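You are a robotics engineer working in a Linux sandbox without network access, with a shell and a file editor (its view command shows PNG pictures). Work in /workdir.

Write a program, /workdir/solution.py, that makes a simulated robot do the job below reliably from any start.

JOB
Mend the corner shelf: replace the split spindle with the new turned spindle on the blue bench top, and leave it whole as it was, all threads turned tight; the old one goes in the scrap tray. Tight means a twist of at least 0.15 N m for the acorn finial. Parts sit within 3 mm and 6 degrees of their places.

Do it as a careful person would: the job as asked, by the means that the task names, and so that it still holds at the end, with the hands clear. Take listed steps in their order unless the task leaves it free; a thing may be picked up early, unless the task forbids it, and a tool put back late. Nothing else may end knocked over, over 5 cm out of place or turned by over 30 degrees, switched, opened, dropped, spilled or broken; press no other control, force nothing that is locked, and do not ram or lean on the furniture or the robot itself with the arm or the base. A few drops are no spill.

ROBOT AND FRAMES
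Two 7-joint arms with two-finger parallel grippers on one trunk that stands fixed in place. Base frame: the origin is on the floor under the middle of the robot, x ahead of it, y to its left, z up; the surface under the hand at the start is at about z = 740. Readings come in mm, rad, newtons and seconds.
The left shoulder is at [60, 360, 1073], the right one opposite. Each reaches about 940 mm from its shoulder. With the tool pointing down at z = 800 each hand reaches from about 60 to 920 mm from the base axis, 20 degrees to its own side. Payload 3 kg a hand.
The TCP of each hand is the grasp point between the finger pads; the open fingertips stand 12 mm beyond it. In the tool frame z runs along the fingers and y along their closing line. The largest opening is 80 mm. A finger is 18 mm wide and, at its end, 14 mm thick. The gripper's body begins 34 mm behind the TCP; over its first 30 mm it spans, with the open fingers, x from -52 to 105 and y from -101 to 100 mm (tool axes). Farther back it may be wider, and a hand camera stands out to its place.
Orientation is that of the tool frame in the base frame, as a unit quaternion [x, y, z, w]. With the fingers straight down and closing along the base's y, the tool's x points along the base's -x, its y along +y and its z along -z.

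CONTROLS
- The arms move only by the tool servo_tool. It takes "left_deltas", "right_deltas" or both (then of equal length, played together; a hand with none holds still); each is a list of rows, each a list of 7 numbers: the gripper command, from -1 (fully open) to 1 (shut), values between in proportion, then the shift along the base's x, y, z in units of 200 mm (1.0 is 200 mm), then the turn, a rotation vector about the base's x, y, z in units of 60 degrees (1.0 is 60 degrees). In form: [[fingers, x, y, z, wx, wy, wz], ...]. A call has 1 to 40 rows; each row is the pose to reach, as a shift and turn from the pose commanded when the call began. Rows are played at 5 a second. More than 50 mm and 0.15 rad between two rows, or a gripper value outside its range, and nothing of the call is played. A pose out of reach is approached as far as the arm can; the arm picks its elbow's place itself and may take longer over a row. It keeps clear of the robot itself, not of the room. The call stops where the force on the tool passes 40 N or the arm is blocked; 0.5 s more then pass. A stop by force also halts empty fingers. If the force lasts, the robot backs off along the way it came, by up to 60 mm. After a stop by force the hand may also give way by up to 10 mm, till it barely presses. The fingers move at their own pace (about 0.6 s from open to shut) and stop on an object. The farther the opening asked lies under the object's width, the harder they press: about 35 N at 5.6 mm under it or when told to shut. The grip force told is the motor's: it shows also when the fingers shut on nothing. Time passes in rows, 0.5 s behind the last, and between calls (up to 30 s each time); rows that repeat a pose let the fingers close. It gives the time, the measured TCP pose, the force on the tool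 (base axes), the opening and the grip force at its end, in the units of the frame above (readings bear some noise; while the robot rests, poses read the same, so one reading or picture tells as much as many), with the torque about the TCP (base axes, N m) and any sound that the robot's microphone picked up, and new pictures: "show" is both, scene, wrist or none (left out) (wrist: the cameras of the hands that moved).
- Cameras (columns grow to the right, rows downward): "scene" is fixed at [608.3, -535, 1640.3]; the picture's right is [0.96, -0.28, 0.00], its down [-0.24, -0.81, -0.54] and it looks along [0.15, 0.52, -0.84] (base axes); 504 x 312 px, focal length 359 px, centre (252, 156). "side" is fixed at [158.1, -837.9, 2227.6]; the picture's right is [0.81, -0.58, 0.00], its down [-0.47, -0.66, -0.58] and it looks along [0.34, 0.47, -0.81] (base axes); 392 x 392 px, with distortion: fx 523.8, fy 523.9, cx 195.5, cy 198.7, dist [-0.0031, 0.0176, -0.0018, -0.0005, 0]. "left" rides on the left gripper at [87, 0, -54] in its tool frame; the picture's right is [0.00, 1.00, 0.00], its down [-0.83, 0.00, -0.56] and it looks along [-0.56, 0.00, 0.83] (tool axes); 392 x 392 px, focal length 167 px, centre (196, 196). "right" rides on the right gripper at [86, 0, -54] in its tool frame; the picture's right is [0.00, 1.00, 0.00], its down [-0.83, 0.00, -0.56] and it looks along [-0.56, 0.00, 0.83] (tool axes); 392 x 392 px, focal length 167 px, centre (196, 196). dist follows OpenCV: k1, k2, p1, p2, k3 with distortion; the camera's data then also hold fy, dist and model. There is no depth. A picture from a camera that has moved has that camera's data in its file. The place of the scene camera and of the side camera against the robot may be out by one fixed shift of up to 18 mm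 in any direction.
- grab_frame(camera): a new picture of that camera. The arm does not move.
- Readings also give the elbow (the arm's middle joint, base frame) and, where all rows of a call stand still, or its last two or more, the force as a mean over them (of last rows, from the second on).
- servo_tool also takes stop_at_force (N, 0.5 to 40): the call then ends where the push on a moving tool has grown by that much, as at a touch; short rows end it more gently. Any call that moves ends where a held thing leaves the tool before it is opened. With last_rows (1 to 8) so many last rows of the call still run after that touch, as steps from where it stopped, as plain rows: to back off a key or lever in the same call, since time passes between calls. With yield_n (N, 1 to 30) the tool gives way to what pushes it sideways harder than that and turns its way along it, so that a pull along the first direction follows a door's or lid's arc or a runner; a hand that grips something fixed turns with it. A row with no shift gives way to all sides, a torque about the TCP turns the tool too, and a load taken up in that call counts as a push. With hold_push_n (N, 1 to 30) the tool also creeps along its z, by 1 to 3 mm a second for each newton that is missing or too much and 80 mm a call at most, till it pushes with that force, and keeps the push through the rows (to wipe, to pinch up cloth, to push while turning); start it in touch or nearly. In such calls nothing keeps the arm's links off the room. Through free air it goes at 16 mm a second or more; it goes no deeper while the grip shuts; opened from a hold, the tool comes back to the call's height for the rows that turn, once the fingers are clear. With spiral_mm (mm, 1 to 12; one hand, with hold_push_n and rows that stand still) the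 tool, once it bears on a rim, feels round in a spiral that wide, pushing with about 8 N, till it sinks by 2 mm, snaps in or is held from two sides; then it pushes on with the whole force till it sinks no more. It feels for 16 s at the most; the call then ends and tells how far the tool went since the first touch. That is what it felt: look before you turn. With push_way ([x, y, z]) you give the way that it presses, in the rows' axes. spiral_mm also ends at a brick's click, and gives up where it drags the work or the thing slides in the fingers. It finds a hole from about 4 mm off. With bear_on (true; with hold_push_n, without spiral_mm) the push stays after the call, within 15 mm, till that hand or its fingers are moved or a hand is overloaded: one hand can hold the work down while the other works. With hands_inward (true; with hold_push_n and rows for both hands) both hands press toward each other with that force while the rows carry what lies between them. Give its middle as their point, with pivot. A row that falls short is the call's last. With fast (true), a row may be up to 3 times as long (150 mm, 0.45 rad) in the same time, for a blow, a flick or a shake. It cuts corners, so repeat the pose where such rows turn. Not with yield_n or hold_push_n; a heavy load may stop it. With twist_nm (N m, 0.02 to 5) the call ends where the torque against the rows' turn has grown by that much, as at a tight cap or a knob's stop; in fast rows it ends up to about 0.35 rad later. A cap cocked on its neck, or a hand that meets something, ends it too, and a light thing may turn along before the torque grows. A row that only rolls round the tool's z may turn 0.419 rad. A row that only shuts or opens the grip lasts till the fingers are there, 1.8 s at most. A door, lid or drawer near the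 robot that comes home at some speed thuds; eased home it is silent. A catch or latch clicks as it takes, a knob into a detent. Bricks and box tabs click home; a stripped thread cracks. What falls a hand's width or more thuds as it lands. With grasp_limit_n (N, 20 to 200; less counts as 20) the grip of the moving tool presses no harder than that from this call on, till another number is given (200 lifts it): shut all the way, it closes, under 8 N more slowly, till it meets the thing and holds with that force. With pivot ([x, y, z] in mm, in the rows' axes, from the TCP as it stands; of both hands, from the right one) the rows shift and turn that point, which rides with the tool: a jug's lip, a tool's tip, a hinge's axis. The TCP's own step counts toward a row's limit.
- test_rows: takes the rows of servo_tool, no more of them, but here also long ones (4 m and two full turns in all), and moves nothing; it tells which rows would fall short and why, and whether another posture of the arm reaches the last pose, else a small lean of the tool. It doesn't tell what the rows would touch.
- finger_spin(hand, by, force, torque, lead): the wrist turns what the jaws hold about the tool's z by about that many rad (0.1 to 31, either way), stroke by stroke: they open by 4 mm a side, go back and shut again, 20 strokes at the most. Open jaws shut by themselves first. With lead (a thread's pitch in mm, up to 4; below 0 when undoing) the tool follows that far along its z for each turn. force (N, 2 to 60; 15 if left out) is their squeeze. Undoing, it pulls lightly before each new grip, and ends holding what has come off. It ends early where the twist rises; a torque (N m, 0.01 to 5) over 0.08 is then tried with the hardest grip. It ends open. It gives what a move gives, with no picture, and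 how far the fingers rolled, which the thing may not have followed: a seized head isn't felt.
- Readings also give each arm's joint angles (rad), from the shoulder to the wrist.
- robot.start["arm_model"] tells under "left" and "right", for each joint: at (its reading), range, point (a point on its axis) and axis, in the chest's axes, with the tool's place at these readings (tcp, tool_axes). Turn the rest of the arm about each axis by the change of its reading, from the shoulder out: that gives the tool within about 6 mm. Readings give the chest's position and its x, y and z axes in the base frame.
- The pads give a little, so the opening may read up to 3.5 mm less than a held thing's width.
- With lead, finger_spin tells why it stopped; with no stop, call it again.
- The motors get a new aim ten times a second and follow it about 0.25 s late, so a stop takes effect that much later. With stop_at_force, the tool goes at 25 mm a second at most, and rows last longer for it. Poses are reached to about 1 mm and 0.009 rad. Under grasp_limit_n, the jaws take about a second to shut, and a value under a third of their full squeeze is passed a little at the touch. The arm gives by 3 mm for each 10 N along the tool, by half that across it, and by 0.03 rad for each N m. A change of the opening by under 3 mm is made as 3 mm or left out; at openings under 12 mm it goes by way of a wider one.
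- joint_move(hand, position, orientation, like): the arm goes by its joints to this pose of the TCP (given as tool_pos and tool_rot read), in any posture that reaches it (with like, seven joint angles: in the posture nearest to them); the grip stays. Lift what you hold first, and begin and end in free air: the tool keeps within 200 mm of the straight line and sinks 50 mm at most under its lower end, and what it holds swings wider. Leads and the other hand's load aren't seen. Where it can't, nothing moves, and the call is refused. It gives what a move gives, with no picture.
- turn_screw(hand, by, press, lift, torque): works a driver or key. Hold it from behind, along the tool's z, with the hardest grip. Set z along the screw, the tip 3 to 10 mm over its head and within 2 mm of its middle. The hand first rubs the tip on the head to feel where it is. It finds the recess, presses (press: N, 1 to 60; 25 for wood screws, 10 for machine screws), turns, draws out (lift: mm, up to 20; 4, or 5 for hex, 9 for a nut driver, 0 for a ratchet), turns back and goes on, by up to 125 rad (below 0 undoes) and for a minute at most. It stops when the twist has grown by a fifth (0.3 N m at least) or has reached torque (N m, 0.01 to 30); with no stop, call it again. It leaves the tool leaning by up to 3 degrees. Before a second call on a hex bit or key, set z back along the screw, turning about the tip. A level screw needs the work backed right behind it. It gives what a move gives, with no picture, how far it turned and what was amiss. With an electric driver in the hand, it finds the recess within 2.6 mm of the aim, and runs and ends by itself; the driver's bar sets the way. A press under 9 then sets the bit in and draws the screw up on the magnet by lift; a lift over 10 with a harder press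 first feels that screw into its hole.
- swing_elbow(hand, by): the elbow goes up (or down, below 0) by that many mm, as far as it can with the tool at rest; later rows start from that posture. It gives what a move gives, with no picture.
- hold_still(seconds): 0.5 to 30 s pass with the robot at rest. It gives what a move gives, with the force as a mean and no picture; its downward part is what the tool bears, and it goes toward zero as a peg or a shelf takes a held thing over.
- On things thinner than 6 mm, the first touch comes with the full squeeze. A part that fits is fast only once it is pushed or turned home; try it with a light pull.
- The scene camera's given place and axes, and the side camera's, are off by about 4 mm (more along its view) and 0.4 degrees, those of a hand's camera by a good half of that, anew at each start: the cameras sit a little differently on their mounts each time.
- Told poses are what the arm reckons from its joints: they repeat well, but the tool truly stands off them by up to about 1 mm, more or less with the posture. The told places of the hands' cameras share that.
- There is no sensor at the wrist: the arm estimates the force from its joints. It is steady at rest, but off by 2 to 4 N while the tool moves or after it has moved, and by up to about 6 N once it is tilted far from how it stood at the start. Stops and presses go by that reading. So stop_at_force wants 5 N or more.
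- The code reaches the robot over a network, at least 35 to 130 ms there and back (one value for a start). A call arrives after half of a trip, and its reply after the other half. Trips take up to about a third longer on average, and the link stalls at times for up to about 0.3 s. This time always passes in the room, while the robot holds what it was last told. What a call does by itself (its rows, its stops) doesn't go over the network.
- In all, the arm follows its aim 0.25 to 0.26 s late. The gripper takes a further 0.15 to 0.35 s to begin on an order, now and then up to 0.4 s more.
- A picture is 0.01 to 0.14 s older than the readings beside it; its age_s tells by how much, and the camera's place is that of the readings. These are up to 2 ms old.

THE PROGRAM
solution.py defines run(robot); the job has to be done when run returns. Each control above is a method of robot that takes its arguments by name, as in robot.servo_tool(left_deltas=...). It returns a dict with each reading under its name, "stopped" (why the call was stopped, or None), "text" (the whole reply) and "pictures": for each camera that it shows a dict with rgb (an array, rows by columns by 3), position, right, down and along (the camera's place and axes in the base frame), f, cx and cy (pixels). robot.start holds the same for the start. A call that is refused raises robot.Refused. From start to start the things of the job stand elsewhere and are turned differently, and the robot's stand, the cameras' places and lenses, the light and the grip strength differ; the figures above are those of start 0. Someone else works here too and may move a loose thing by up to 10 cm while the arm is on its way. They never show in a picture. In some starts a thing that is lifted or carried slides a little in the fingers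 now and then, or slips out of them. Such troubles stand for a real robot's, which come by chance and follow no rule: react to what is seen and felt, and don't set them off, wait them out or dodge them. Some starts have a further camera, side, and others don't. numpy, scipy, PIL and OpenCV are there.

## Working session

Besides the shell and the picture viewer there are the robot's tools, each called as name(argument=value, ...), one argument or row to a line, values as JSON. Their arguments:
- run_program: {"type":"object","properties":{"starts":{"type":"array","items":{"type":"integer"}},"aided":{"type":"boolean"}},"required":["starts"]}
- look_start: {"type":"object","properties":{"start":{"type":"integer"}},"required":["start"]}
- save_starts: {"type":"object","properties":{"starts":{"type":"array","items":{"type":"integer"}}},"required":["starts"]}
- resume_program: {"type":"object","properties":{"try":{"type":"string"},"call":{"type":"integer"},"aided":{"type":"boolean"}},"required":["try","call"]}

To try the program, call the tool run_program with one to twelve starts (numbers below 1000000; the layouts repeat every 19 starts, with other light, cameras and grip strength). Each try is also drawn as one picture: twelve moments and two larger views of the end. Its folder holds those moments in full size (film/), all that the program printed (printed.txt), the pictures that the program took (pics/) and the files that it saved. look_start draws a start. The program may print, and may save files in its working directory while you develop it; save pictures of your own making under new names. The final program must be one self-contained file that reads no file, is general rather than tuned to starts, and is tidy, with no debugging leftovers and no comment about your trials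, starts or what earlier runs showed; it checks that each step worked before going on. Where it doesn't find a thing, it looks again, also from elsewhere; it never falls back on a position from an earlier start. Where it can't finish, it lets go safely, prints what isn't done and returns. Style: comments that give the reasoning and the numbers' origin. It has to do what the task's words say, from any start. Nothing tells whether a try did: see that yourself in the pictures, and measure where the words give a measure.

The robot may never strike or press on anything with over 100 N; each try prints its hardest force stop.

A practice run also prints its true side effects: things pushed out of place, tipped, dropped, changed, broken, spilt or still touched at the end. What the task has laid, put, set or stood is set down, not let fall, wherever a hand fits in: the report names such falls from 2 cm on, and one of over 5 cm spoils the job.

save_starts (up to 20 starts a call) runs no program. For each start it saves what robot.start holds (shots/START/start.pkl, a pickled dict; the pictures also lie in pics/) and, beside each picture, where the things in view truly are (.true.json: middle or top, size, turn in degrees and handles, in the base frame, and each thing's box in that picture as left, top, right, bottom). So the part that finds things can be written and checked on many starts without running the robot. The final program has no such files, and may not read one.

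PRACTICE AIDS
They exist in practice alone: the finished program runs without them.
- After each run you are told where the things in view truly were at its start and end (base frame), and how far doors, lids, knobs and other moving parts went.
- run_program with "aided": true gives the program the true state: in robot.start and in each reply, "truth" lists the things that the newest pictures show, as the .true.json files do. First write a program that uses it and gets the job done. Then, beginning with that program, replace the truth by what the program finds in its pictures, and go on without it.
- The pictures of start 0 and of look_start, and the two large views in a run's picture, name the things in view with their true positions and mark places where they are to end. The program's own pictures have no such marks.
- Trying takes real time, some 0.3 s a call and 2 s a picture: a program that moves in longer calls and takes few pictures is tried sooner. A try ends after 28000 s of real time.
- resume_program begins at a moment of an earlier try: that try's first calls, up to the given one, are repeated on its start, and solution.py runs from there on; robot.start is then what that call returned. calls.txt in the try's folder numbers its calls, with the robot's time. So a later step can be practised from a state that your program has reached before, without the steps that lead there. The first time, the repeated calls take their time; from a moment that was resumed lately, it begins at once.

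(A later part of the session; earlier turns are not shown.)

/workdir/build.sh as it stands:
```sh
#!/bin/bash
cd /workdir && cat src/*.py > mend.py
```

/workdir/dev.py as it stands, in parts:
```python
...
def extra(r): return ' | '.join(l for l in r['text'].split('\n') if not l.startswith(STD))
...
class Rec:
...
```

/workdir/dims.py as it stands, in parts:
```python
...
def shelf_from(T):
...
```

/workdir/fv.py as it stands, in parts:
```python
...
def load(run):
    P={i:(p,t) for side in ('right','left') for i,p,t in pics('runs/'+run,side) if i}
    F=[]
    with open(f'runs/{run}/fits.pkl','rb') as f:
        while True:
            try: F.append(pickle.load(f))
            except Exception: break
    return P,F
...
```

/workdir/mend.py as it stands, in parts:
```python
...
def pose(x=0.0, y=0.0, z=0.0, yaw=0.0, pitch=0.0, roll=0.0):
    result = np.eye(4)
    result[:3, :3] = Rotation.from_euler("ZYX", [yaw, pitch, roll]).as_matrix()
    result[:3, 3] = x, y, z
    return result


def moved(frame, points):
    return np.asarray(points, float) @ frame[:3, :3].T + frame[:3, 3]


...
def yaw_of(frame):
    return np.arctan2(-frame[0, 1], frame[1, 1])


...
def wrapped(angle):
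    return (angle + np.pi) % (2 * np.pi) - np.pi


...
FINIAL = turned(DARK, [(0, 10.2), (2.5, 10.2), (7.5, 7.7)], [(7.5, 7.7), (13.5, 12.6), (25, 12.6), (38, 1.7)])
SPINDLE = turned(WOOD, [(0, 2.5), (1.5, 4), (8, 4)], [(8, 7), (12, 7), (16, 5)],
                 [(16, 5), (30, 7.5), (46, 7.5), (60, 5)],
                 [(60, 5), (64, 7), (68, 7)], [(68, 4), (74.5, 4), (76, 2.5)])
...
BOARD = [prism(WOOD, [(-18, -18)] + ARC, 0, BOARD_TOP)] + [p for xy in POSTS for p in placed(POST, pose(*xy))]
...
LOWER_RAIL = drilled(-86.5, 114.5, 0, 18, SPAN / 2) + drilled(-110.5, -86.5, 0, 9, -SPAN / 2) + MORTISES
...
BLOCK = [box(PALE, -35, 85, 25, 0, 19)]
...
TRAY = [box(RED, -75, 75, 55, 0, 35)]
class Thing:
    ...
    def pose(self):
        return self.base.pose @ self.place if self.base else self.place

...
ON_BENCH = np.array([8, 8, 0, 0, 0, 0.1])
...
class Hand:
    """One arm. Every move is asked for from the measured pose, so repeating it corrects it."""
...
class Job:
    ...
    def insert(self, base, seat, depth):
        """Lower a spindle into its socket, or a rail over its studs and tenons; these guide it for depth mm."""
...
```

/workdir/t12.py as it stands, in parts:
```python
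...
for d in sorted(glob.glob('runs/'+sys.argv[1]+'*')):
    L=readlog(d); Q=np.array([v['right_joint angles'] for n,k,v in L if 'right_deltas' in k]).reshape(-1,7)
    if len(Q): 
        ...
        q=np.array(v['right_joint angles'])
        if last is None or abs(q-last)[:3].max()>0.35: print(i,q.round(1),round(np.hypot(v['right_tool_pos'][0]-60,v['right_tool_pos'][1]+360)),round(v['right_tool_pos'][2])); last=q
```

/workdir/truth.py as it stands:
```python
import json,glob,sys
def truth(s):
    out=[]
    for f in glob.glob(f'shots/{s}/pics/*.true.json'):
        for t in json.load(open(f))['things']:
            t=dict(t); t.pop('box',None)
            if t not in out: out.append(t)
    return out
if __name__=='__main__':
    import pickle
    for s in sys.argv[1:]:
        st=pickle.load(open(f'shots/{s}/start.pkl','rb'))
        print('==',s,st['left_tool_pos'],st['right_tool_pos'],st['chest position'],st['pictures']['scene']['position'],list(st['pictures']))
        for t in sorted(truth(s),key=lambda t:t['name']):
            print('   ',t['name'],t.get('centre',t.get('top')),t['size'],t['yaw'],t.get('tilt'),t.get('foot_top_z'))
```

```bash
cd /workdir && sed -n 1,330p src/d_job.py
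```

```text
# ------------------------------------------------------------------- the job
YAWS = np.radians(np.arange(0, 360, 10))
TIPPING = -0.82             # the lean at which the back of the hand all but touches the bench
STOOPING = 0.55             # the lean at which its camera does
LAYING = -0.61              # the lean at which its back clears the tray's rim
CELL = 5.0
XS, YS = np.arange(150, 1100, CELL), np.arange(-900, 600, CELL)
# Spots to look at that between them show all the bench in reach.
OUTLOOKS = list(np.array([(620, -150), (620, 200), (500, -480), (400, -150), (780, -400)]))


def low_hold(part, spine, along, yaw, lean):
    """A hold on a fallen part, with the fingers' lowest corner 1 mm over what it lies on."""
    _, width, height, rounding = part.core
    depth = rounding + width * abs(spine[2, 1]) + height * abs(spine[2, 2])
    return raised(tool_pose(moved(spine, (along, 0, 0)), yaw, lean), 12 * np.cos(lean) + 9 * abs(np.sin(lean)) + 1 - depth)


def holds(part, frame):
    """The holds to carry a part that stands at frame, or else to bring it a step nearer to standing.

    A lying part is taken by its neck with the hand leaning far back; leaning forward then stands it on
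    its foot. A rail that was stood on end so is taken again from its top side and laid down the same way.
    """
    spine = frame @ part.spine
    if not isinstance(part, Rail):
        if frame[2, 2] > 0.9:
            return [tool_pose(moved(frame, (0, 0, part.hold)), yaw) for yaw in YAWS]
    elif frame[2, 2] > 0.9:         # 6 mm off its middle, the camera sees a stud hole
        return [frame @ pose(yaw=yaw) @ tool_pose((-6, 0, part.hold), 0) for yaw in (0, np.pi)]
    elif spine[2, 0] > 0.9:
        return [spine @ low_hold(part, pose(), part.neck, 0, TIPPING)]
    return [low_hold(part, spine, part.neck, heading(spine[:, 0]), TIPPING)]


def makeshift_holds(part):
    """Any holds that get a part out of a tight spot."""
    spine = part.pose @ part.spine
    yaws = [heading(spine[:, 0]) + yaw for yaw in YAWS
            if abs(np.cos(yaw)) > 0.85 or abs(spine[2, 0]) > 0.7 or isinstance(part, Finial)]
    stations = np.arange(-part.neck * 1.3, part.neck + 1, 10)
    return [low_hold(part, spine, *hold) for hold in itertools.product(stations, yaws, (0, -0.4, 0.4, -0.75))]


class Job:
    def __init__(self, robot):
        self.robot, self.hand, self.idle = robot, Hand(robot, "right"), Hand(robot, "left")
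        self.shelf, self.block, self.tray = Thing("shelf", BOARD), Thing("block", BLOCK), Thing("tray", TRAY)
        self.spindles = [Spindle("spindle", SPINDLE, self.shelf, pose(*xy, BOARD_TOP - TENON)) for xy in SOCKETS]
        self.new, self.old = Spindle("new spindle", SPINDLE, self.block, BLOCK_HOLES[0]), None
        self.rails = [Rail("lower rail", LOWER_RAIL, self.shelf, pose(SPAN / 2, 0, RAIL_SEAT)),
                      Rail("upper rail", UPPER_RAIL, self.shelf, pose(0, SPAN / 2, RAIL_SEAT, np.pi / 2))]
        self.finials = [Finial(f"{name} finial", FINIAL, self.shelf, pose(*xy, RAIL_TOP))
                        for name, xy in zip(("first", "corner", "third"), POSTS)]
        self.things = [self.shelf, self.block, self.tray, self.new] + self.spindles + self.rails + self.finials
        self.bare = np.zeros((len(XS), len(YS)), np.uint8)      # bench with nothing unknown on it
        self.leaflet = np.zeros((0, 3))
        self.dragged = np.zeros(2)

    # ---- knowing where things are
    def scene(self, root):
        """The pieces of a thing and its parts, in its own frame, and all other pieces in the room's."""
        body = root.shape + [piece for t in self.things if t.base is root for piece in placed(t.shape, t.place)]
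        others = [t for t in self.things if root not in (t, t.root)]
        held = pieces_of(t for t in others if t.base is self.hand)
        return body, pieces_of(t for t in others if t.base is not self.hand) + [(HIDDEN, points) for _, points in held]

    def obstacles(self):
        standing = pieces_of(t for t in self.things if t.base is not self.hand)
        return np.vstack([points_of(standing), moved(self.shelf.pose, BOARD_FACE), self.leaflet])

    def look_from(self, tool):
        """A picture from that pose, or from as near to it as the arm's reach and the leaflet allow."""
        tool = self.hand.nearest(tool)
        sheet = cKDTree(self.leaflet[self.leaflet[:, 2] > tool[2, 3], :2])
        for _ in range(20):
            if sheet.query(tool[:2, 3])[0] < 125:
                tool = self.hand.nearest(pose(-10) @ tool)
        self.travel(self.aloft(tool))
        return self.hand.look()

    def look_down(self, spot, height, turn=0.0):
        """A picture with a spot of the bench in its middle; the camera sits 87 mm back and looks 29 degrees ahead."""
        yaw = heading(spot - self.hand.shoulder[:2]) + turn
        return self.look_from(pose(*spot, BENCH, yaw) @ tool_pose((87 - 0.55 * (height + 54), 0, height), 0))

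    def seek(self, thing):
        """Look for the shelf, the block or the tray from high up: where it last was, then all over the bench."""
        body, others = self.scene(thing)
        spots = [] if thing.place is None else [middle(placed(body, thing.place))]
        for turn, spot in itertools.product((0, 0.8), spots + OUTLOOKS):
            for _ in range(2):          # a find at the picture's side is checked in the middle of another
                picture = self.look_down(spot, 400, turn)
                place, match = search(body, picture, spot, others)
                if match < 0.45:
                    break
                aimed, spot = spot, middle(placed(body, place))
                if np.linalg.norm(spot - aimed) < 80:
                    thing.place = place
                    return picture
        raise Failed(f"the {thing.name} can't be found")

    def find(self, part):
        """Look for a part from four sides: closely round where it last was, then from high up."""
        part.lose("is lost")
        self.hand.fingers(80)
        last = (part.pose @ part.spine)[:2, 3]
        for spot, height in [(last, 150)] + [(spot, 330) for spot in [last] + OUTLOOKS]:
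            for _ in range(3):
                turns = np.radians([-90, 0, 90, 180])[::1 if self.hand.polar(self.hand.pose)[3] < 0 else -1]
                pictures = [self.look_down(spot, height, turn) for turn in turns]
                place, match = hunt(part, pictures, spot, height, self.scene(part)[1])
                if match < 0.5:
                    break
                aimed, spot = spot, (place @ part.spine)[:2, 3]
                if height == 150 and np.linalg.norm(spot - aimed) < 70:
                    part.place, part.lost = place, False
                    if gap(place @ part.spine, part.home.pose @ part.seat @ part.spine) < 3 and place[2, 2] > 0.99:
                        part.base, part.place = part.home, part.seat
                    return
                height = 150
        raise Failed(f"the {part.name} can't be found")

    def chart(self, picture):
        """Note where the picture shows bare bench. What known things cover counts as bare: they are kept track of."""
        known = cv2.dilate(picture.draw(pieces_of(self.things)), np.ones((9, 9), np.uint8)) > 0
        bare = cv2.medianBlur(np.where(known, np.float32(1), picture.bench), 5)
        seen = picture.from_above(bare, XS, YS, BENCH, unseen=-100)
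        self.bare[seen >= 0] = seen[seen >= 0] > 0.5

    def room(self, points):
        """How far points are from anything but bare bench; the floor beyond the bench's rim doesn't count."""
        _, labels = cv2.connectedComponents(self.bare, connectivity=4)
        top = labels == np.bincount(labels[self.bare > 0]).argmax()
        distances = CELL * cv2.distanceTransform(top.astype(np.uint8), cv2.DIST_L2, 5)
        return map_coordinates(distances, [(points[..., 0] - XS[0]) / CELL, (points[..., 1] - YS[0]) / CELL], order=0)

    def survey(self):
        self.idle.go(self.idle.rest)
        pictures = [self.seek(thing) for thing in (self.shelf, self.tray, self.block)]
        pictures.append(self.look_down(np.array([440, -440]), 400))
        for picture in pictures:
            self.chart(picture)
        # The instruction leaflet stands behind the work, 270 mm high, and leans back by 20 degrees.
        paper = sum(p.from_above(p.paper * (p.draw(pieces_of(self.things)) == 0), XS, YS, BENCH) for p in pictures[:3])
        paper = cv2.morphologyEx((paper > 0.5).astype(np.uint8), cv2.MORPH_OPEN, np.ones((3, 3), np.uint8))
        count, labels = cv2.connectedComponents(paper)
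        if count > 1:
            cells = np.argwhere(labels == np.bincount(labels[paper > 0]).argmax())
            foot, _ = spaced(cv2.convexHull(cells)[:, 0] * CELL + [XS[0], YS[0]], 15)
            self.leaflet = np.array([(x + 0.36 * z, y, BENCH + z) for x, y in foot for z in range(0, 280, 20)])

    def calibrate(self):
        """Look at the shelf from four sides, which shows where the camera truly sits on the hand."""
        hand = self.hand
        views = [((SPAN / 2, 30, 152), -np.pi / 2), ((30, SPAN / 2, 152), np.pi),
                 ((SPAN / 2, 10, 170), np.pi / 2), ((10, SPAN / 2, 170), 0)]
        views = [self.shelf.pose @ tool_pose(*view) for view in views]
        hand.fingers(80)
        pictures = [self.look_from(view) for view in sorted(views, key=lambda view: -hand.polar(view)[3])]
        body, others = self.scene(self.shelf)
        hand.mount[:] = 0
        place, match = fit(body, self.shelf.pose, pictures, others, calibrate=True)
        if match < 0.75:
            hand.mount[:] = 0
            self.seek(self.shelf)
            raise Failed("the views of the shelf don't agree")
        self.shelf.place = place
        return pictures

    def find_split(self):
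        self.make_room()
        pictures = self.calibrate()
        above = pieces_of(self.rails + self.finials)
        marks = [max(blemish(picture, spindle.pose, above) or 0 for picture in pictures) for spindle in self.spindles]
        if max(marks) < 1.2 * sorted(marks)[-2]:
            raise Failed("no spindle stands out as split")
        self.old = self.spindles[np.argmax(marks)]
        self.old.name = "split spindle"

    def check_load(self, picture):
        """Measure how the load sits in the fingers: it may have slid."""
        hand, part = self.hand, self.hand.load
        others = self.scene(part)[1]
        x, _, z, _ = (part.place @ part.spine)[:, 0]
        axes = hand.pose @ pose(pitch=np.arctan2(x, z))     # z along the part, y from pad to pad
        rail = isinstance(part, Rail)
        freedom = np.array([2, 1, 2, 0.005, 0.05, 0] if rail else [0.3, 1, 2, 0, 0.015, 0])
        found, match = fit(part.shape, part.pose, [picture], others, freedom / 2, axes, reaches=(4, 4, 3, 2.5))
        if match < 0.8:
            for x, z in itertools.product((-4, 0, 4) if rail else [0], (-4, -2, 0, 2, 4)):
                start = axes @ pose(x, 0, z) @ inv(axes) @ part.pose
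                other, better = fit(part.shape, start, [picture], others, freedom, axes)
                better -= 0.02 * gap(other @ part.spine, part.pose @ part.spine)    # a slide needs good evidence
                if better > match:
                    found, match = other, better
        if match > 0.6:
            part.place = inv(hand.pose) @ found

    # ---- getting about
    def aloft(self, tool):
        """The pose, raised till the fingertips, the camera and the load pass 12 mm over everything."""
        low, load = [(0, 0, 12), (97, 0, -45)], self.hand.load
        if load:
            low = np.vstack([low, points_of(placed(load.shape, load.place))])
        tops = points_of(pieces_of(t for t in self.things if t is not load))[:, 2]
        return raised(tool, max(0, tops.max(initial=BENCH) + 12 - moved(tool, low)[:, 2].min()))

    def travel(self, target):
        """Go up, across and down. A load is turned at the end that is farther from the shelf, not over the work."""
        hand = self.hand
        start, end = self.aloft(hand.pose), self.aloft(target)
        hand.go(start, 25)
        if hand.load and twist(start, end) > 0.5:
            centre = middle(pieces_of([self.shelf]))
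            near, far = (hand.polar(t) for t in sorted((start, end), key=lambda t: np.linalg.norm(t[:2, 3] - centre)))
            hand.go(hand.within(hand.from_polar(*far[:2], max(near[2], far[2]), *near[3:]), 690))
        hand.go(end)
        hand.go(target, 25)

    def merit(self, tool, opening, points):
        """Above 0 if the hand can come down to a pose; higher with room round it, reach to spare and a short way."""
        hand = self.hand
        reach = hand.spare_reach(tool)
        near = points[np.linalg.norm(points - tool[:3, 3], axis=1) < 220]
        room = reach > 0 and min(clearance(raised(tool, height), opening, near) for height in (0, 25, 50))
        roll = abs(hand.polar(tool)[3] - hand.polar(hand.pose)[3])
        way = twist(tool, hand.pose) / 2 + roll + min(np.hypot(*(tool - hand.pose)[:2, 3]), 10) / 20
        return (room > 0.4) * (20 + min(room, 10) + min(reach, 24) / 4 - way)

    def best(self, tools, opening):
        tools = [self.hand.from_polar(*self.hand.polar(tool)) for tool in tools]    # with the jaws level
        merits = list(map(partial(self.merit, opening=opening, points=self.obstacles()), tools))
        if not any(merits):
            raise Failed("the hand has no room or reach for that")
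        return tools[np.argmax(merits)]

    def approach(self, thing, plan, height):
        """Come to hover height over plan(), a pose that depends on where the thing is; gives that pose.

        Someone may have moved the thing, so it is looked at from a safe height first, then from close by.
        """
        hand, least, seen = self.hand, 0.7, False
        for _ in range(8):
            hover = raised(plan(), height)
            if seen and np.hypot(*(hover - hand.pose)[:2, 3]) < 10 and twist(hover, hand.pose) < 0.2:
                hand.go(hover, 25)
            else:
                self.travel(self.aloft(hover))
            picture, root = hand.look(), thing.root
            body, others = self.scene(root)
            place, match = fit(body, root.pose, [picture], others)
            seen = match >= least
            if seen:
                root.place = place
            elif not isinstance(root, Part):
                self.seek(root)
                least = 0.45
                continue
            elif least > 0.45:
                self.find(root)
                least = 0.45
                continue
            seen = True         # wood on wood shows poorly in one picture, but the part has just been found
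            if hand.load:
                self.check_load(picture)
            aim = plan()
            if gap(raised(aim, height), hand.pose) < 5 and twist(aim, hand.pose) < 0.05:
                return aim
        raise Failed(f"the {thing.name} can't be made out")

    def straddle(self, thing, opening, plan):
        """Bring the open fingers down round a thing."""
        hand = self.hand
        target = self.approach(thing, plan, 48)
        hand.fingers(opening)
        hand.go(raised(target, 48))
        if hand.feel_down(target[2, 3]) > target[2, 3] + 4:
            raise Failed(f"the fingers met something on their way to the {thing.name}")
        hand.settle(target)

    # ---- taking and putting
    def pick(self, part):
        hand, opening = self.hand, part.width + PLAY

        def plan():
            tools = holds(part, part.pose)
            if isinstance(part, Rail) and part.pose[2, 2] > 0.9:        # the same hold has to reach the shelf
                fittings = holds(part, self.shelf.pose @ part.seat)
                tools = [tool for tool, fitting in zip(tools, fittings) if hand.spare_reach(fitting) > 5]
            try:
                return self.best(tools, opening)
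            except Failed:
                return self.best(makeshift_holds(part), opening)
        if part.lost:
            self.find(part)
        if isinstance(part, Finial) and part.base is self.shelf:
            self.unscrew(part)
        else:
            self.straddle(part, opening, plan)
        self.lift(part)

    def lift(self, part):
        """Draw a part straight up, slowly while studs or a socket guide it, and see that the shelf stays behind."""
        hand, shelf = self.hand, self.shelf
        place = inv(shelf.pose) @ part.pose
        hand.take(part)
        hand.go(raised(hand.pose, 12), 5)
        picture = hand.look()
        if part.home is shelf and gap(place, part.seat) < 10:
            body, others = self.scene(shelf)
            found, match = fit(body, raised(shelf.pose, 3), [picture], others, ANYHOW * [1, 1, 2, 0.2, 0.2, 0.2])
            if match > 0.5 and ((found - shelf.pose) @ place)[2, 3] > 7:
                hand.go(raised(hand.pose, -12), 3)
                hand.release()
                part.base, part.place = shelf, place
                raise Failed(f"the {part.name} still holds on to the shelf")
        self.check_load(picture)
        hand.go(raised(hand.pose, 20), 8)

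    def resting_lean(self):
        """The lean at which to put the load down: upright if the hold allows, else on end or as it lay."""
        hand, part = self.hand, self.hand.load
        x, y, z, _ = part.place[:, 2]
        if abs(y) < 0.5 and z < -0.55:
            return min(np.arctan2(-x, -z), STOOPING)
        x, _, z, _ = (part.place @ part.spine)[:, 0]
        if isinstance(part, Rail) and z < -0.55:
            return np.arctan2(-x, -z)
        lean = hand.polar(hand.pose)[4]
```

```bash
cd /workdir && sed -n 331,620p src/d_job.py; cat dev.py ed.py
```

```text
        ahead, _, up = tool_pose((0, 0, 0), 0, lean)[:3, :3] @ (x, 0, z)
        return np.clip(lean - ahead * up, TIPPING, STOOPING)

    def free_spots(self, lean):
        """Poses of the hand that put its load on bare bench, nearest to the shelf first."""
        hand, part, points = self.hand, self.hand.load, self.obstacles()
        frame = tool_pose((0, 0, 0), 0, lean) @ part.place
        held = points_of(placed(part.shape, frame))
        grid = np.array([spot for spot in itertools.product(XS[::5], YS[::5], YAWS[::3])
                         if 380 < np.hypot(*(hand.shoulder[:2] - spot[:2])) < 690])
        spots, ways = grid[:, :2], np.column_stack([np.cos(grid[:, 2]), np.sin(grid[:, 2])])
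        feet = spots[:, None] + ways[:, None] * np.linspace(held[:, 0].min() + 7, held[:, 0].max() - 7, 12)[:, None]
        # Open fingers reach 45 mm out; the palm 107 mm, and it comes down to 46 mm over the bench.
        # What isn't upright yet may roll or topple, and gets more room.
        extra = 0 if frame[2, 2] > 0.99 else 50
        free = ((self.room(feet).min(1) > 45 + extra) & (cKDTree(points[:, :2]).query(feet)[0].min(1) > 60 + extra)
                & (cKDTree(points[points[:, 2] > BENCH + 42, :2]).query(spots)[0] > 125 + extra))
        order = np.argsort(np.linalg.norm(spots - middle(pieces_of([self.shelf])), axis=1), kind="stable")
        return [tool_pose((x, y, BENCH - held[:, 2].min()), yaw, lean) for x, y, yaw in grid[order[free[order]]]]

    def park(self):
        """Put the load on a spot where it can be taken again, and that a last look shows to be bare."""
        hand, part, points = self.hand, self.hand.load, self.obstacles()

        def easy(tool):
            return hand.spare_reach(tool) > 50 and self.merit(tool, part.width + PLAY, points)
        for _ in range(4):
            lean = self.resting_lean()
            spots = (tool for tool in self.free_spots(lean) if easy(tool) and any(map(easy, holds(part, tool @ part.place))))
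            target = self.best(itertools.islice(spots, 8), part.width + PLAY)
            self.travel(self.aloft(target))
            picture = hand.look()
            self.chart(picture)
            if any(np.allclose(target, spot) for spot in self.free_spots(lean)):
                self.check_load(picture)
                target = tool_pose(target[:3, 3], yaw_of(target), self.resting_lean())
                return self.set_down(raised(target, BENCH - points_of(placed(part.shape, target @ part.place))[:, 2].min()))
        raise Failed(f"there is no free spot for the {part.name}")

    def set_down(self, target):
        """Lower the load till it touches, and let go."""
        hand, part = self.hand, self.hand.load
        hand.go(raised(target, 12), 20)
        if hand.feel_down(target[2, 3] - 1.5, 2) > target[2, 3] + 7:
            raise Failed(f"something is in the way of the {part.name}")
        hand.release()
        part.place = raised(part.place, BENCH - points_of(pieces_of([part]))[:, 2].min())

    def insert(self, base, seat, depth):
        """Lower a spindle into its socket, or a rail over its studs and tenons; these guide it for depth mm."""
        hand, part = self.hand, self.hand.load

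        def plan():
            frame = base.pose @ seat
            frames = [frame] if isinstance(part, Rail) else [pose(*frame[:3, 3], yaw) for yaw in YAWS]
            return self.best([f @ inv(part.place) for f in frames], part.width + PLAY)
        for tries in range(4):
            target = self.approach(base, plan, depth + 8)
            hand.settle(raised(target, depth + 8))
            entered = target[2, 3] + depth / 2
            if hand.feel_down(target[2, 3] - 2, 2.5) > entered and tries:
                hand.play([(0, (0, 0, 0), (0, 0, 0))] * 20, hold_push_n=8, spiral_mm=3)
            if hand.pose[2, 3] < entered:
                hand.release()
                part.base, part.place = part.home, part.seat = base, seat
                return
            hand.go(raised(hand.pose, target[2, 3] + depth + 8 - hand.pose[2, 3]), 5)
        raise Failed(f"the {part.name} doesn't go home")

    def fetch(self, part):
        """Get a part into the hand, upright and in its usual hold. The block's holes keep a spindle standing meanwhile."""
        for _ in range(6):
            if not self.hand.load:
                self.pick(part)
            if part.place[2, 2] < -0.98 and abs(part.place[0, 3]) < 15:
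                return
            if isinstance(part, Spindle) and part.place[2, 2] < -0.55:
                self.insert(self.block, BLOCK_HOLES[part is not self.new], TENON)
            else:
                self.park()
        raise Failed(f"the {part.name} can't be stood up")

    # ---- moving the whole shelf
    def make_room(self):
        """Slide the shelf, as little as will do, if the hand can't work on it where it is."""
        def slack(shift):
            posts = moved(self.shelf.pose, [(*xy, 0) for xy in POSTS])[:, :2] + shift
            reaches = np.linalg.norm(posts - self.hand.shoulder[:2], axis=1)
            return min(765 - reaches.max(), reaches.min() - 335, sheet.query(posts)[0].min() - 118)
        # Turning a finial swings the camera round at 107 mm, 150 mm over the bench.
        sheet = cKDTree(self.leaflet[self.leaflet[:, 2] > BENCH + 130, :2])
        if slack(np.zeros(2)) >= 0:
            return
        if self.hand.load:
            self.park()
        outline = moved(self.shelf.pose, BOARD[0][1])[:, :2]
        others = cKDTree(np.vstack([points_of(self.scene(self.shelf)[1]), self.leaflet])[:, :2])
        berth = min(20, others.query(outline)[0].min() - 1)
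        for shift in sorted(itertools.product(range(-200, 201, 5), repeat=2), key=np.linalg.norm):
            if slack(shift) >= 10:
                swept = np.vstack([outline + share * np.array(shift) for share in np.linspace(0.2, 1, 5)])
                if others.query(swept)[0].min() >= berth and self.room(swept).min() > 0:
                    return self.drag(np.array(shift, float))
        raise Failed("there is no place to slide the shelf to")

    def drag(self, shift):
        """Slide the shelf by a rail, held where the palm and the camera fit between the finials, or else by a post."""
        def plan():
            tools = [rail.pose @ pose(yaw=yaw) @ tool_pose((28, 0, rail.hold), 0)
                     for rail in self.rails if rail.base is self.shelf for yaw in (0, np.pi)]
            tools = tools or [self.shelf.pose @ tool_pose((*xy, RAIL_SEAT), yaw) for xy in POSTS for yaw in YAWS]
            return self.best([tool for tool in tools if hand.spare_reach(pose(*shift) @ tool) > 0], opening)
        hand, opening = self.hand, Rail.width + PLAY
        self.straddle(self.shelf, opening, plan)
        if not hand.grip(22, Rail.width):
            raise Failed("the shelf isn't between the fingers")
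        hand.go(pose(*shift) @ hand.pose, 6)
        self.shelf.place = pose(*shift) @ self.shelf.place
        self.dragged += shift
        hand.fingers(opening)

    def slide_back(self):
        if self.dragged.any():
            self.drag(-self.dragged)

    # ---- taking apart
    def wound(self, frame, way):
        """The hold on a finial that stands at frame, with the wrist wound back for a stroke that way."""
        distance, bearing, z, _, _ = self.hand.polar(raised(frame, Finial.hold))
        return self.hand.from_polar(distance, bearing, z, -way * STROKE / 2, 0)

    def unscrew(self, finial):
        """Turn a finial up to its stud's tip, 1 mm to the turn; the thread lets go a turn before that."""
        hand = self.hand
        self.straddle(finial, finial.width + PLAY, lambda: self.wound(finial.pose, 1))
        hand.roll_to_end(1)
        if not hand.grip(finial.width, finial.width):
            raise finial.lose("isn't between the fingers")
        rise = STROKE / (2 * np.pi)
        count = max(2, round((STUD_TOP - finial.place[2, 3]) / rise))
        for k in range(count):
            hand.stroke(1, 20 if k else 200, keep=k == count - 1)
            finial.place = raised(finial.place, rise)

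    def take_off(self, part):
        self.make_room()
        self.fetch(part)
        self.park()

    def in_tray(self, picture):
        """Whether the picture shows wood on the tray's floor; a spindle covers 900 square mm."""
        floor = moved(self.tray.pose, [(x, y, 10) for x in range(-64, 65, 2) for y in range(-44, 45, 2)])
        return 4 * picture.read(picture.wood * ~picture.hidden, picture.project(floor)).sum() > 300

    def lay_in_tray(self):
        """The hand can't lean far in the tray, so the spindle's foot is set on its floor and the rest is laid over."""
        def plan():
            return self.best([pose(*self.tray.pose[:3, 3], yaw) @ tool_pose((x, 0, 33), 0, LAYING)
                              for yaw in YAWS for x in (16, 26)], Spindle.width + PLAY)
        hand = self.hand
        end = self.approach(self.tray, plan, 100)
        length = self.old.place[2, 3]
        foot = pose(*end[:2, 3], BENCH + 6, yaw_of(end)) @ pose(-np.sqrt(length ** 2 - 27 ** 2))
        arc = [foot @ tool_pose((length * np.sin(a), 0, length * np.cos(a)), 0, LAYING)
               for a in np.linspace(-LAYING, np.arccos(27 / length), 8)]
        hand.go(raised(arc[0], 8), 20)
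        now = hand.pose
        hand.play([(0, (p - now)[:3, 3], (0, 0, 0)) for p in arc], grasp_limit_n=20, stop_at_force=15)
        hand.release()
        hand.go(raised(hand.pose, 100), 25)
        if not self.in_tray(hand.look()):
            raise self.old.lose("doesn't show in the tray")

    def scrap(self):
        if not (self.old.lost and self.in_tray(self.look_down(self.tray.pose[:2, 3], 250))):
            self.make_room()
            self.fetch(self.old)
            self.lay_in_tray()
        self.things.remove(self.old)

    # ---- putting together
    def fit_spindle(self):
        self.make_room()
        self.fetch(self.new)
        self.insert(self.shelf, pose(*SOCKETS[self.spindles.index(self.old)], BOARD_TOP - TENON), TENON)

    def fit_rail(self, rail):
        """Put a rail on, then press on it with the fingertips, whose height tells that it is home."""
        hand = self.hand
        self.make_room()
        self.fetch(rail)
        self.insert(self.shelf, rail.seat, STUD_TOP - RAIL_SEAT)
        home = BENCH + RAIL_TOP + 12
        hand.go(raised(hand.pose, 28), 15)
        hand.fingers(0)
        if hand.feel_down(home - 3, 2) > home + 2.5:
            raise rail.lose("doesn't sit down on its posts")

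    def screw_on(self, finial):
        def plan():
            seat = self.shelf.pose @ finial.seat
            tool = self.wound(seat, -1)
            return pose(*(seat - tool @ finial.place)[:3, 3]) @ tool
        hand = self.hand
        self.make_room()
        if finial.base is self.shelf:
            self.straddle(finial, finial.width + PLAY, lambda: self.wound(finial.pose, -1))
        else:
            self.fetch(finial)
            target = self.approach(self.shelf, plan, 22)
            hand.settle(raised(target, 22))
            hand.roll_to_end(-1)
            hand.feel_down(target[2, 3] + STUD_TOP - RAIL_TOP - 1.5, 2)
            hand.unload()
            finial.base, finial.place = self.shelf, finial.seat
            # Six quick strokes stay half a turn short of the seat; the rest is felt for.
            for _ in range(6):
                hand.stroke(-1, 20)
        self.tighten(finial)
        self.check_seated(finial)

    def tighten(self, finial):
        """The twist is felt to 0.05 N m, and the pads slip at 0.01 N m for each newton of grip."""
        hand = self.hand
        if not hand.grip(finial.width, finial.width):
            raise finial.lose("isn't on its stud")
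        torque = float(np.clip(0.01 * hand.reading("gripper_force") - 0.05, 0.2, 0.26))
        stops = 0
        for _ in range(4):
            stops += "twist" in (hand.call("finger_spin", hand=hand.side, by=12, force=15, torque=torque, lead=1) or "")
            if stops >= (2 if torque < 0.24 else 1):
                return hand.fingers(finial.width + PLAY)
        hand.fingers(finial.width + PLAY)
        raise Failed(f"the {finial.name} doesn't get tight")

    def check_seated(self, finial):
        """A finial that is tight well over its rail has jammed, and comes off again."""
        picture, others = self.hand.look(), self.scene(finial)[1]
        freedom = np.array([0.5, 0.5, 3, 0, 0, 0])
        found, match = max((fit(finial.shape, raised(finial.pose, height), [picture], others, freedom) for height in (0, 5)),
                           key=lambda find: find[1])
        height = (found - finial.pose)[2, 3]
        if match > 0.7 and height > 3:
            finial.place = raised(finial.seat, height)
            self.pick(finial)
            raise Failed(f"the {finial.name} jammed {height:.0f} mm over its seat")

    def steps(self):
        return ([("find the shelf, the new spindle and the tray", self.survey),
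                 ("tell which spindle is split", self.find_split)]
                + [(f"take off the {part.name}", partial(self.take_off, part)) for part in self.finials + self.rails[::-1]]
                + [("put the split spindle in the tray", self.scrap), ("fit the new spindle", self.fit_spindle)]
                + [(f"fit the {rail.name}", partial(self.fit_rail, rail)) for rail in self.rails]
                + [(f"screw the {finial.name} tight", partial(self.screw_on, finial)) for finial in self.finials]
                + [("leave the shelf where it stood", self.slide_back)])

    def attempt(self, what, step):
        """Each step starts from how things stand, so it can simply be tried again."""
        for _ in range(4):
            try:
                if abs(self.hand.reading("joint angles")[2]) > 1.2:
                    self.travel(self.hand.rest)
                    self.hand.unwind()
                step()
                return True
            except (Failed, self.robot.Refused) as trouble:
                print(f"Trying to {what}: {trouble}")
        return False

    def clear_away(self):
        if self.hand.load:
            self.park()
        self.travel(self.hand.rest)


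def run(robot):
    job = Job(robot)
    steps = job.steps()
    while steps and job.attempt(*steps[0]):
        steps.pop(0)
    job.attempt("clear the hand away", job.clear_away)
    print("Not done: " + "; ".join(what for what, _ in steps) if steps else "The shelf is mended.")
import numpy as np, os, pickle, time
from scipy.spatial.transform import Rotation as Rot
np.set_printoptions(precision=2,suppress=True,linewidth=200)
DOWN=Rot.from_quat([0,1,0,0])
def rz(a): return Rot.from_euler('z',a)
def down(a): return rz(a)*DOWN
STD=('clock','left_','right_','chest','right joints','left joints')
def extra(r): return ' | '.join(l for l in r['text'].split('\n') if not l.startswith(STD))
class H:
    def __init__(s,robot,side):
        s.r=robot;s.side=side;s.last=robot.start
        if side+'_tool_pos' not in s.last: s.last=robot.hold_still(seconds=0.5)
        s.g=1 if s.last[side+'_gripper_force']>3 else max(-1,1-s.w/40)
        s.sync()
    def sync(s): s.cp=s.p; s.cR=s.R
    @property
    def p(s): return np.array(s.last[s.side+'_tool_pos'])
    @property
    def w(s): return s.last[s.side+'_grip_width']
    @property
    def R(s): return Rot.from_quat(s.last[s.side+'_tool_rot'])
    @property
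    def yaw(s): return (s.R*DOWN.inv()).as_euler('zyx')[0]
    def rep(s,tag):
        L=s.last
        print(f"{L['clock']:.1f} {tag} p",s.p,'e',s.p-s.cp,1000*(s.R*s.cR.inv()).as_rotvec().round(4),'yaw %.1f'%np.degrees(s.yaw),'F',L[s.side+'_ft_force'],'T',L[s.side+'_wrist_torque'],'w',s.w,L[s.side+'_gripper_force'],L['stopped'] or '',extra(L))
    def move(s,p=None,R=None,step=40,hold=0,w=None,rstep=0.14,tag='move',**kw):
        R=s.cR if R is None else R
        p=s.cp if p is None else np.array(p,float)
        if w is not None: s.g=float(np.clip(1-w/40,-1,1))
        d=p-s.cp; w=(R*s.cR.inv()).as_rotvec()
        n=int(max(1,np.ceil(np.linalg.norm(d)/step),np.ceil(np.linalg.norm(w)/rstep)))
        rows=[[s.g,*(d*(i+1)/n/200),*(w*(i+1)/n/np.radians(60))] for i in range(n)]
        rows=[[float(x) for x in r] for r in rows]; rows+=[rows[-1]]*hold
        s.last=s.r.servo_tool(**{s.side+'_deltas':rows},**kw)
        s.cp=p;s.cR=R
        s.rep(tag)
        if s.last['stopped'] or 'hold_push_n' in kw or 'yield_n' in kw: s.sync()
        return s.last
    def by(s,d,**k): return s.move(s.cp+np.array(d),**k)
    def call(s,name,**kw):
        s.last=getattr(s.r,name)(**kw); s.rep(name)
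        if name!='hold_still': s.sync()
        return s.last
    def shot(s,cam=None):
        r=s.r.grab_frame(camera=cam or s.side); return r
def things(r,name): return [t for t in r['truth'] if t['name'].startswith(name)]
def show(r,*names):
    for n in names:
        for t in things(r,n): print('      ',t['name'],t.get('centre'),t['yaw'],t.get('tilt'),t.get('foot_top_z'),{k:v for k,v in t.items() if k not in('name','centre','yaw','tilt','foot_top_z','size','box')} or '')
class Rec:
    "robot wrapper that logs every reply"
    def __init__(s,r):
        s._r=r; s.start=r.start; s.Refused=r.Refused; s._f=open('log.pkl','wb'); s._put('start',{},r.start)
    def _put(s,n,k,v):
        import cv2
        v=dict(v)
        if v.get('pictures'):
            v['pictures']={c:{**p,'rgb':cv2.imencode('.png',p['rgb'])[1]} for c,p in v['pictures'].items()}
        pickle.dump((n,k,v),s._f); s._f.flush()
    def __getattr__(s,n):
        def f(**k):
            v=getattr(s._r,n)(**k); s._put(n,k,v); return v
        return f
def readlog(d):
    import cv2
    out=[]
    with open(d+'/log.pkl','rb') as f:
        while True:
            try: n,k,v=pickle.load(f)
            except Exception: break
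            for p in (v.get('pictures') or {}).values(): p['rgb']=cv2.imdecode(p['rgb'],1)
            out.append((n,k,v))
    return out
def quiet():
    import sys
    sys.stdout=open('out.txt','w',buffering=1)
def near(r,p,name='acorn'):
    t=min(things(r,name),key=lambda t:np.linalg.norm(np.array(t['centre'])-p)); g=(things(r,'gall') or [{}])[0]
    print('     ',name,t['centre'],t['yaw'],t['tilt'],t['foot_top_z'],g.get('centre'),g.get('yaw'),g.get('tilt'))
def rows(h,seq,tag='rows',**kw):
    "seq: (width, dz, dyaw)"
    R=[[float(np.clip(1-w/40,-1,1)),0,0,float(z/200),0,0,float(a/np.radians(60))] for w,z,a in seq]
    h.last=h.r.servo_tool(**{h.side+'_deltas':R},**kw)
    h.cp=h.cp+[0,0,seq[-1][1]]; h.cR=rz(seq[-1][2])*h.cR; h.g=R[-1][0]
    h.rep(tag)
    if h.last['stopped']: h.sync()
def _p(p): return '/workdir/src/'+{'a':'a_models','b':'b_vision','c':'c_hand','d':'d_job'}[p]+'.py' if len(p)==1 else p
def sub(p,a,b):
    p=_p(p); s=open(p).read()
    if s.count(a)!=1: return print('EDIT FAILED',s.count(a),a[:60])
    open(p,'w').write(s.replace(a,b))
def span(p,a,z,b):
    p=_p(p); s=open(p).read()
    if s.count(a)!=1 or z and z not in s[s.index(a):]: open('/tmp/failed_edit.txt','w').write(b); return print('EDIT FAILED',s.count(a),a[:60])
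    i=s.index(a); j=s.index(z,i) if z else len(s); open(p,'w').write(s[:i]+b+s[j:])
```

```bash
cd /workdir && cat > tail.py <<'EOF'


# ---- development harness (not part of the program)
import sys, time, pickle, traceback
sys.path.insert(0, '/workdir')
from dev import Rec, extra
from dims import shelf_from
np.set_printoptions(precision=2, suppress=True, linewidth=220)
OUT = None
def log(*a): _print(*a, file=OUT, flush=True)
class Rec2(Rec):
    n = 0
    def _put(s, n, k, v):
        Rec._put(s, n, k, v)
        if n == 'start': return
        Rec2.n += 1
        if n != 'grab_frame':
            side = 'left' if 'left_deltas' in k or k.get('hand') == 'left' else 'right'
            o = {a: b for a, b in k.items() if 'deltas' not in a and a != 'hand'}
            log(f"   .{Rec2.n} {v['clock']:.0f}s {side[0]} {len(k.get(side+'_deltas',[]))}", v[side+'_tool_pos'], 'q3', v[side+'_joint angles'][2], 'q7', v[side+'_joint angles'][6], 'F', v[side+'_ft_force'], 'w', v[side+'_grip_width'], v[side+'_gripper_force'], o or '', ' | '.join(x for x in extra(v).split(' | ') if 'so far' not in x)[:150])
        else: Rec2.truth = v.get('truth')
def kind(shape):
    for n, s in (('shelf', BOARD), ('acorn', FINIAL), ('spindle', SPINDLE), ('rail', LOWER_RAIL), ('block', BLOCK), ('tray', TRAY)):
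        if shape[0][1].shape == s[0][1].shape and shape[0][0] == s[0][0]: return n
def err(shape, W, T):
    k = kind(shape)
    if not T or W is None: return ''
    try:
        if k == 'shelf':
            o, a, R = shelf_from(T); S = pose(*o, 740, a); c = [65, 65, 0]
            return np.r_[(moved(W, c) - moved(S, c))[:2], np.degrees(wrapped(yaw_of(W) - a))]
        c = moved(W, {'acorn': (0, 0, 19), 'spindle': (0, 0, 38), 'rail': (2, 0, 9), 'block': (0, 0, 49), 'tray': (0, 0, 17)}[k])
        t = min((t for t in T if {'block': 'spindle'}.get(k, k) in t['name'] and 'centre' in t), key=lambda t: np.linalg.norm(c - t['centre']))
        return c - t['centre'], 'tilt', round(float(np.degrees(np.arccos(np.clip(W[2, 2], -1, 1)))), 1), t['tilt']
    except Exception: return '?'
_fit, _search, _hunt, _look, _blemish, _attempt = fit, search, hunt, Hand.look, blemish, Job.attempt
DEPTH = [0]; FITS = None
small = lambda ps: [(l, p.astype(np.float32)) for l, p in ps]
def fit(shape, start, pictures, others=(), freedom=ON_BENCH, axes=None, **k):
    mount = pictures[0].mount.copy()
    W, m = _fit(shape, start, pictures, others, freedom, axes, **k)
    if not DEPTH[0]:
        held = axes is not None and np.allclose(axes[:3, 3], pictures[0].tool[:3, 3])
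        pickle.dump(([p.n for p in pictures], small(shape), start, small(others), freedom, axes, k, mount, W, m), FITS); FITS.flush()
        log(f"  fit@{pictures[0].n}", 'held' if held else '', kind(shape), round(m, 2), (inv(pictures[0].tool) @ W)[:3, 3] if held else np.r_[W[:3, 3], np.degrees(yaw_of(W))], 'err', err(shape, W, pictures[0].truth),
            pictures[0].mount * [1, 1, 1, 1e3, 1e3, 1e3] if k.get('calibrate') else '')
    return W, m
def search(shape, picture, *a, **k):
    DEPTH[0] += 1
    try: W, m = _search(shape, picture, *a, **k)
    finally: DEPTH[0] -= 1
    log(f"  search@{picture.n}", kind(shape), round(m, 2), None if W is None else np.r_[W[:3, 3], np.degrees(yaw_of(W))], 'err', err(shape, W, picture.truth))
    return W, m
def hunt(part, pictures, centre, radius, others, *a, **k):
    DEPTH[0] += 1; t = time.time()
    try: W, m = _hunt(part, pictures, centre, radius, others, *a, **k)
    finally: DEPTH[0] -= 1
    with open('hunts.pkl', 'ab') as f: pickle.dump(([p.n for p in pictures], part.name, JOB.all.index(part), centre, radius, pictures[0].mount.copy(), snapshot(JOB), W, m), f)
    log(f"  hunt@{pictures[0].n}", part.name, round(m, 2), None if W is None else np.r_[W[:3, 3], np.degrees(yaw_of(W))], 'err', err(part.shape, W, sum((p.truth or [] for p in pictures), [])), f'{time.time()-t:.0f}s')
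    return W, m
def blemish(picture, spindle, others):
    b = _blemish(picture, spindle, others)
    if b: log(f"  blemish@{picture.n}", spindle[:2, 3].round(), round(b, 3))
    return b
def look(self):
    p = _look(self); p.n = Rec2.n - N0; p.truth = Rec2.truth
    if self.load and p.truth:
        t = min((t for t in p.truth if 'centre' in t), key=lambda t: np.linalg.norm(p.tool[:3, 3] - t['centre']) + 1e3 * (self.load.name.split()[-1] not in t['name']))
        log(f'  inhand@{p.n}', t['name'], moved(inv(p.tool), t['centre']).round(1), 'tilt', t.get('tilt'))
    return p
Hand.look = look
def snapshot(self):
    def enc(v):
        if isinstance(v, (Thing, Hand)): return ('ref', self.all.index(v))
        if isinstance(v, list) and v and isinstance(v[0], Thing): return ('refs', [self.all.index(t) for t in v])
        return v
    return [{a: enc(v) for a, v in vars(o).items() if a not in ('robot', 'reply', 'all', 'shape', 'rest')} for o in self.all + [self]]
def restore(self, st):
    objs = self.all = self.things + [self.hand, self.idle]
    for o, d in zip(objs + [self], st):
        for a, v in d.items():
            if isinstance(v, tuple) and v[0] == 'ref': v = objs[v[1]]
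            if isinstance(v, tuple) and v[0] == 'refs': v = [objs[i] for i in v[1]]
            setattr(o, a, v)
HOOK = None
def attempt(self, what, step):
    global K, JOB
    K += 1; JOB = self
    if RESUME and K <= RESUME[1]:
        if K < RESUME[1]: return True
        restore(self, pickle.load(open(f'/workdir/runs/{RESUME[0]}/state{K}.pkl', 'rb')))
    if not hasattr(self, 'all'): self.all = self.things + [self.hand, self.idle]
    pickle.dump(snapshot(self), open(f'state{K}.pkl', 'wb'))
    log(f"STEP {K} call {Rec2.n} real {time.time()-T0:.0f}: {what}")
    if STOP and K >= STOP: raise SystemExit
    if HOOK: HOOK(self, K)
    return _attempt(self, what, step)
Job.attempt = attempt
_run, _print = run, print
def print(*a, **k):
    _print(*a, **k)
    if 'file' not in k: _print('PRINT', *a, file=OUT, flush=True)
def run(robot):
    global OUT, FITS, K, T0, N0
    OUT, FITS, K, T0 = open('out.txt', 'w'), open('fits.pkl', 'wb'), 0, time.time()
    N0 = Rec2.n = RESUME[2] if RESUME else 0
    robot = Rec2(robot)
    if 'right_tool_pos' not in robot.start: robot.start = robot.hold_still(seconds=0.5)
    try: _run(robot)
    except SystemExit: pass
    except Exception: print(traceback.format_exc()[-900:])
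EOF
cat > mkdev.sh <<'EOF'
#!/bin/bash
# usage: [EXTRA=file] mkdev.sh STOP [run step]   -> development solution.py
cd /workdir && ./build.sh
R=None
if [ -n "$2" ]; then C=$(grep "^STEP $3 " runs/$2/out.txt | awk '{print $4}'); R="('$2',$3,$C)"; echo "resume call $C"; fi
(cat mend.py tail.py $EXTRA; echo "STOP=${1:-0}; RESUME=$R") > solution.py
python -c "import solution"
EOF
./mkdev.sh 0; df -h /workdir | tail -1; du -sh runs
```

```text
/dev/vda        252G  2.3G   79G   3% /
866M	runs
```

run_program(
  starts=[41,62],
  aided=true,
)

```text
start 41: the program ran to its end; ended at 854 s after 365 calls; force stops 1, the hardest at 40 N; side effects: none; picture: runs/019_start41/film.png
truly, at the start (base frame, mm): galleried corner shelf middle [466.0, 11.0, 793.0], turned 163.0 degrees; turned spindle middle [546.0, 92.0, 790.0], turned 163.0 degrees; turned spindle middle [615.0, -260.0, 789.0], turned -90.0 degrees; turned spindle middle [452.0, 122.0, 790.0], turned 163.0 degrees; turned spindle middle [578.0, 31.0, 790.0], turned 163.0 degrees; turned spindle middle [564.0, -16.0, 790.0], turned 163.0 degrees; turned spindle middle [549.0, -63.0, 790.0], turned 163.0 degrees; lower gallery rail middle [497.0, 108.0, 829.0], turned 163.0 degrees; upper gallery rail middle [563.0, -18.0, 829.0], turned -107.0 degrees; acorn finial middle [593.0, 78.0, 857.0], turned 163.0 degrees; acorn finial middle [405.0, 136.0, 857.0], turned 163.0 degrees; acorn finial middle [535.0, -110.0, 857.0], turned 163.0 degrees; split spindle middle [499.0, 107.0, 790.0], turned 163.0 degrees; scrap tray top [615.0, 330.0, 744.0], turned -90.0 degrees; scrap tray middle [615.0, 330.0, 757.0], turned -90.0 degrees
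truly, at the end (base frame, mm): galleried corner shelf middle [464.0, 10.0, 793.0], turned 163.0 degrees; turned spindle middle [543.0, 92.0, 790.0], turned 164.0 degrees; turned spindle middle [496.0, 106.0, 790.0], turned -68.0 degrees; turned spindle middle [449.0, 121.0, 790.0], turned 164.0 degrees; turned spindle middle [576.0, 31.0, 790.0], turned 163.0 degrees; turned spindle middle [562.0, -16.0, 790.0], turned 163.0 degrees; turned spindle middle [548.0, -64.0, 790.0], turned 163.0 degrees; lower gallery rail middle [493.0, 108.0, 829.0], turned 163.0 degrees; upper gallery rail middle [561.0, -18.0, 829.0], turned -107.0 degrees; acorn finial middle [590.0, 78.0, 857.0], turned 162.0 degrees; acorn finial middle [402.0, 135.0, 857.0], turned -176.0 degrees; acorn finial middle [533.0, -111.0, 857.0], turned -121.0 degrees; split spindle middle [611.0, 316.0, 752.0], turned -20.0 degrees; scrap tray top [615.0, 331.0, 744.0], turned -90.0 degrees
The shelf is mended.

start 62: the program ran to its end; ended at 908 s after 405 calls; force stops 0; side effects: none; picture: runs/019_start62/film.png
truly, at the start (base frame, mm): galleried corner shelf middle [618.0, -115.0, 793.0], turned 162.0 degrees; turned spindle middle [699.0, -35.0, 790.0], turned 162.0 degrees; turned spindle middle [615.0, -360.0, 789.0], turned -90.0 degrees; turned spindle middle [605.0, -4.0, 790.0], turned 162.0 degrees; turned spindle middle [731.0, -97.0, 790.0], turned 162.0 degrees; turned spindle middle [715.0, -143.0, 790.0], turned 162.0 degrees; turned spindle middle [700.0, -190.0, 790.0], turned 162.0 degrees; lower gallery rail middle [650.0, -19.0, 829.0], turned 162.0 degrees; upper gallery rail middle [715.0, -145.0, 829.0], turned -108.0 degrees; acorn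 finial middle [746.0, -50.0, 857.0], turned 162.0 degrees; acorn finial middle [558.0, 11.0, 857.0], turned 162.0 degrees; acorn finial middle [685.0, -237.0, 857.0], turned 162.0 degrees; split spindle middle [652.0, -19.0, 790.0], turned 162.0 degrees; scrap tray top [615.0, 230.0, 744.0], turned -90.0 degrees; scrap tray middle [615.0, 230.0, 757.0], turned -90.0 degrees; shelf leaflet middle [888.0, -193.0, 873.0], turned -89.0 degrees
truly, at the end (base frame, mm): galleried corner shelf middle [628.0, -128.0, 793.0], turned 157.0 degrees; turned spindle middle [715.0, -55.0, 790.0], turned 157.0 degrees; turned spindle middle [670.0, -36.0, 790.0], turned -67.0 degrees; turned spindle middle [625.0, -17.0, 790.0], turned 158.0 degrees; turned spindle middle [741.0, -120.0, 790.0], turned 156.0 degrees; turned spindle middle [722.0, -166.0, 790.0], turned 156.0 degrees; turned spindle middle [702.0, -211.0, 790.0], turned 155.0 degrees; lower gallery rail middle [668.0, -35.0, 829.0], turned 157.0 degrees; upper gallery rail middle [721.0, -167.0, 829.0], turned -113.0 degrees; acorn finial middle [761.0, -75.0, 857.0], turned 168.0 degrees; acorn finial middle [580.0, 3.0, 857.0], turned -163.0 degrees; acorn finial middle [683.0, -256.0, 857.0], turned -177.0 degrees; split spindle middle [610.0, 234.0, 752.0], turned -100.0 degrees; scrap tray top [616.0, 231.0, 744.0], turned -90.0 degrees
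Trying to put the split spindle in the tray: the right hand can't get to [ 545.  174. 1140.]
Trying to screw the third finial tight: the third finial doesn't get tight
The shelf is mended.
```

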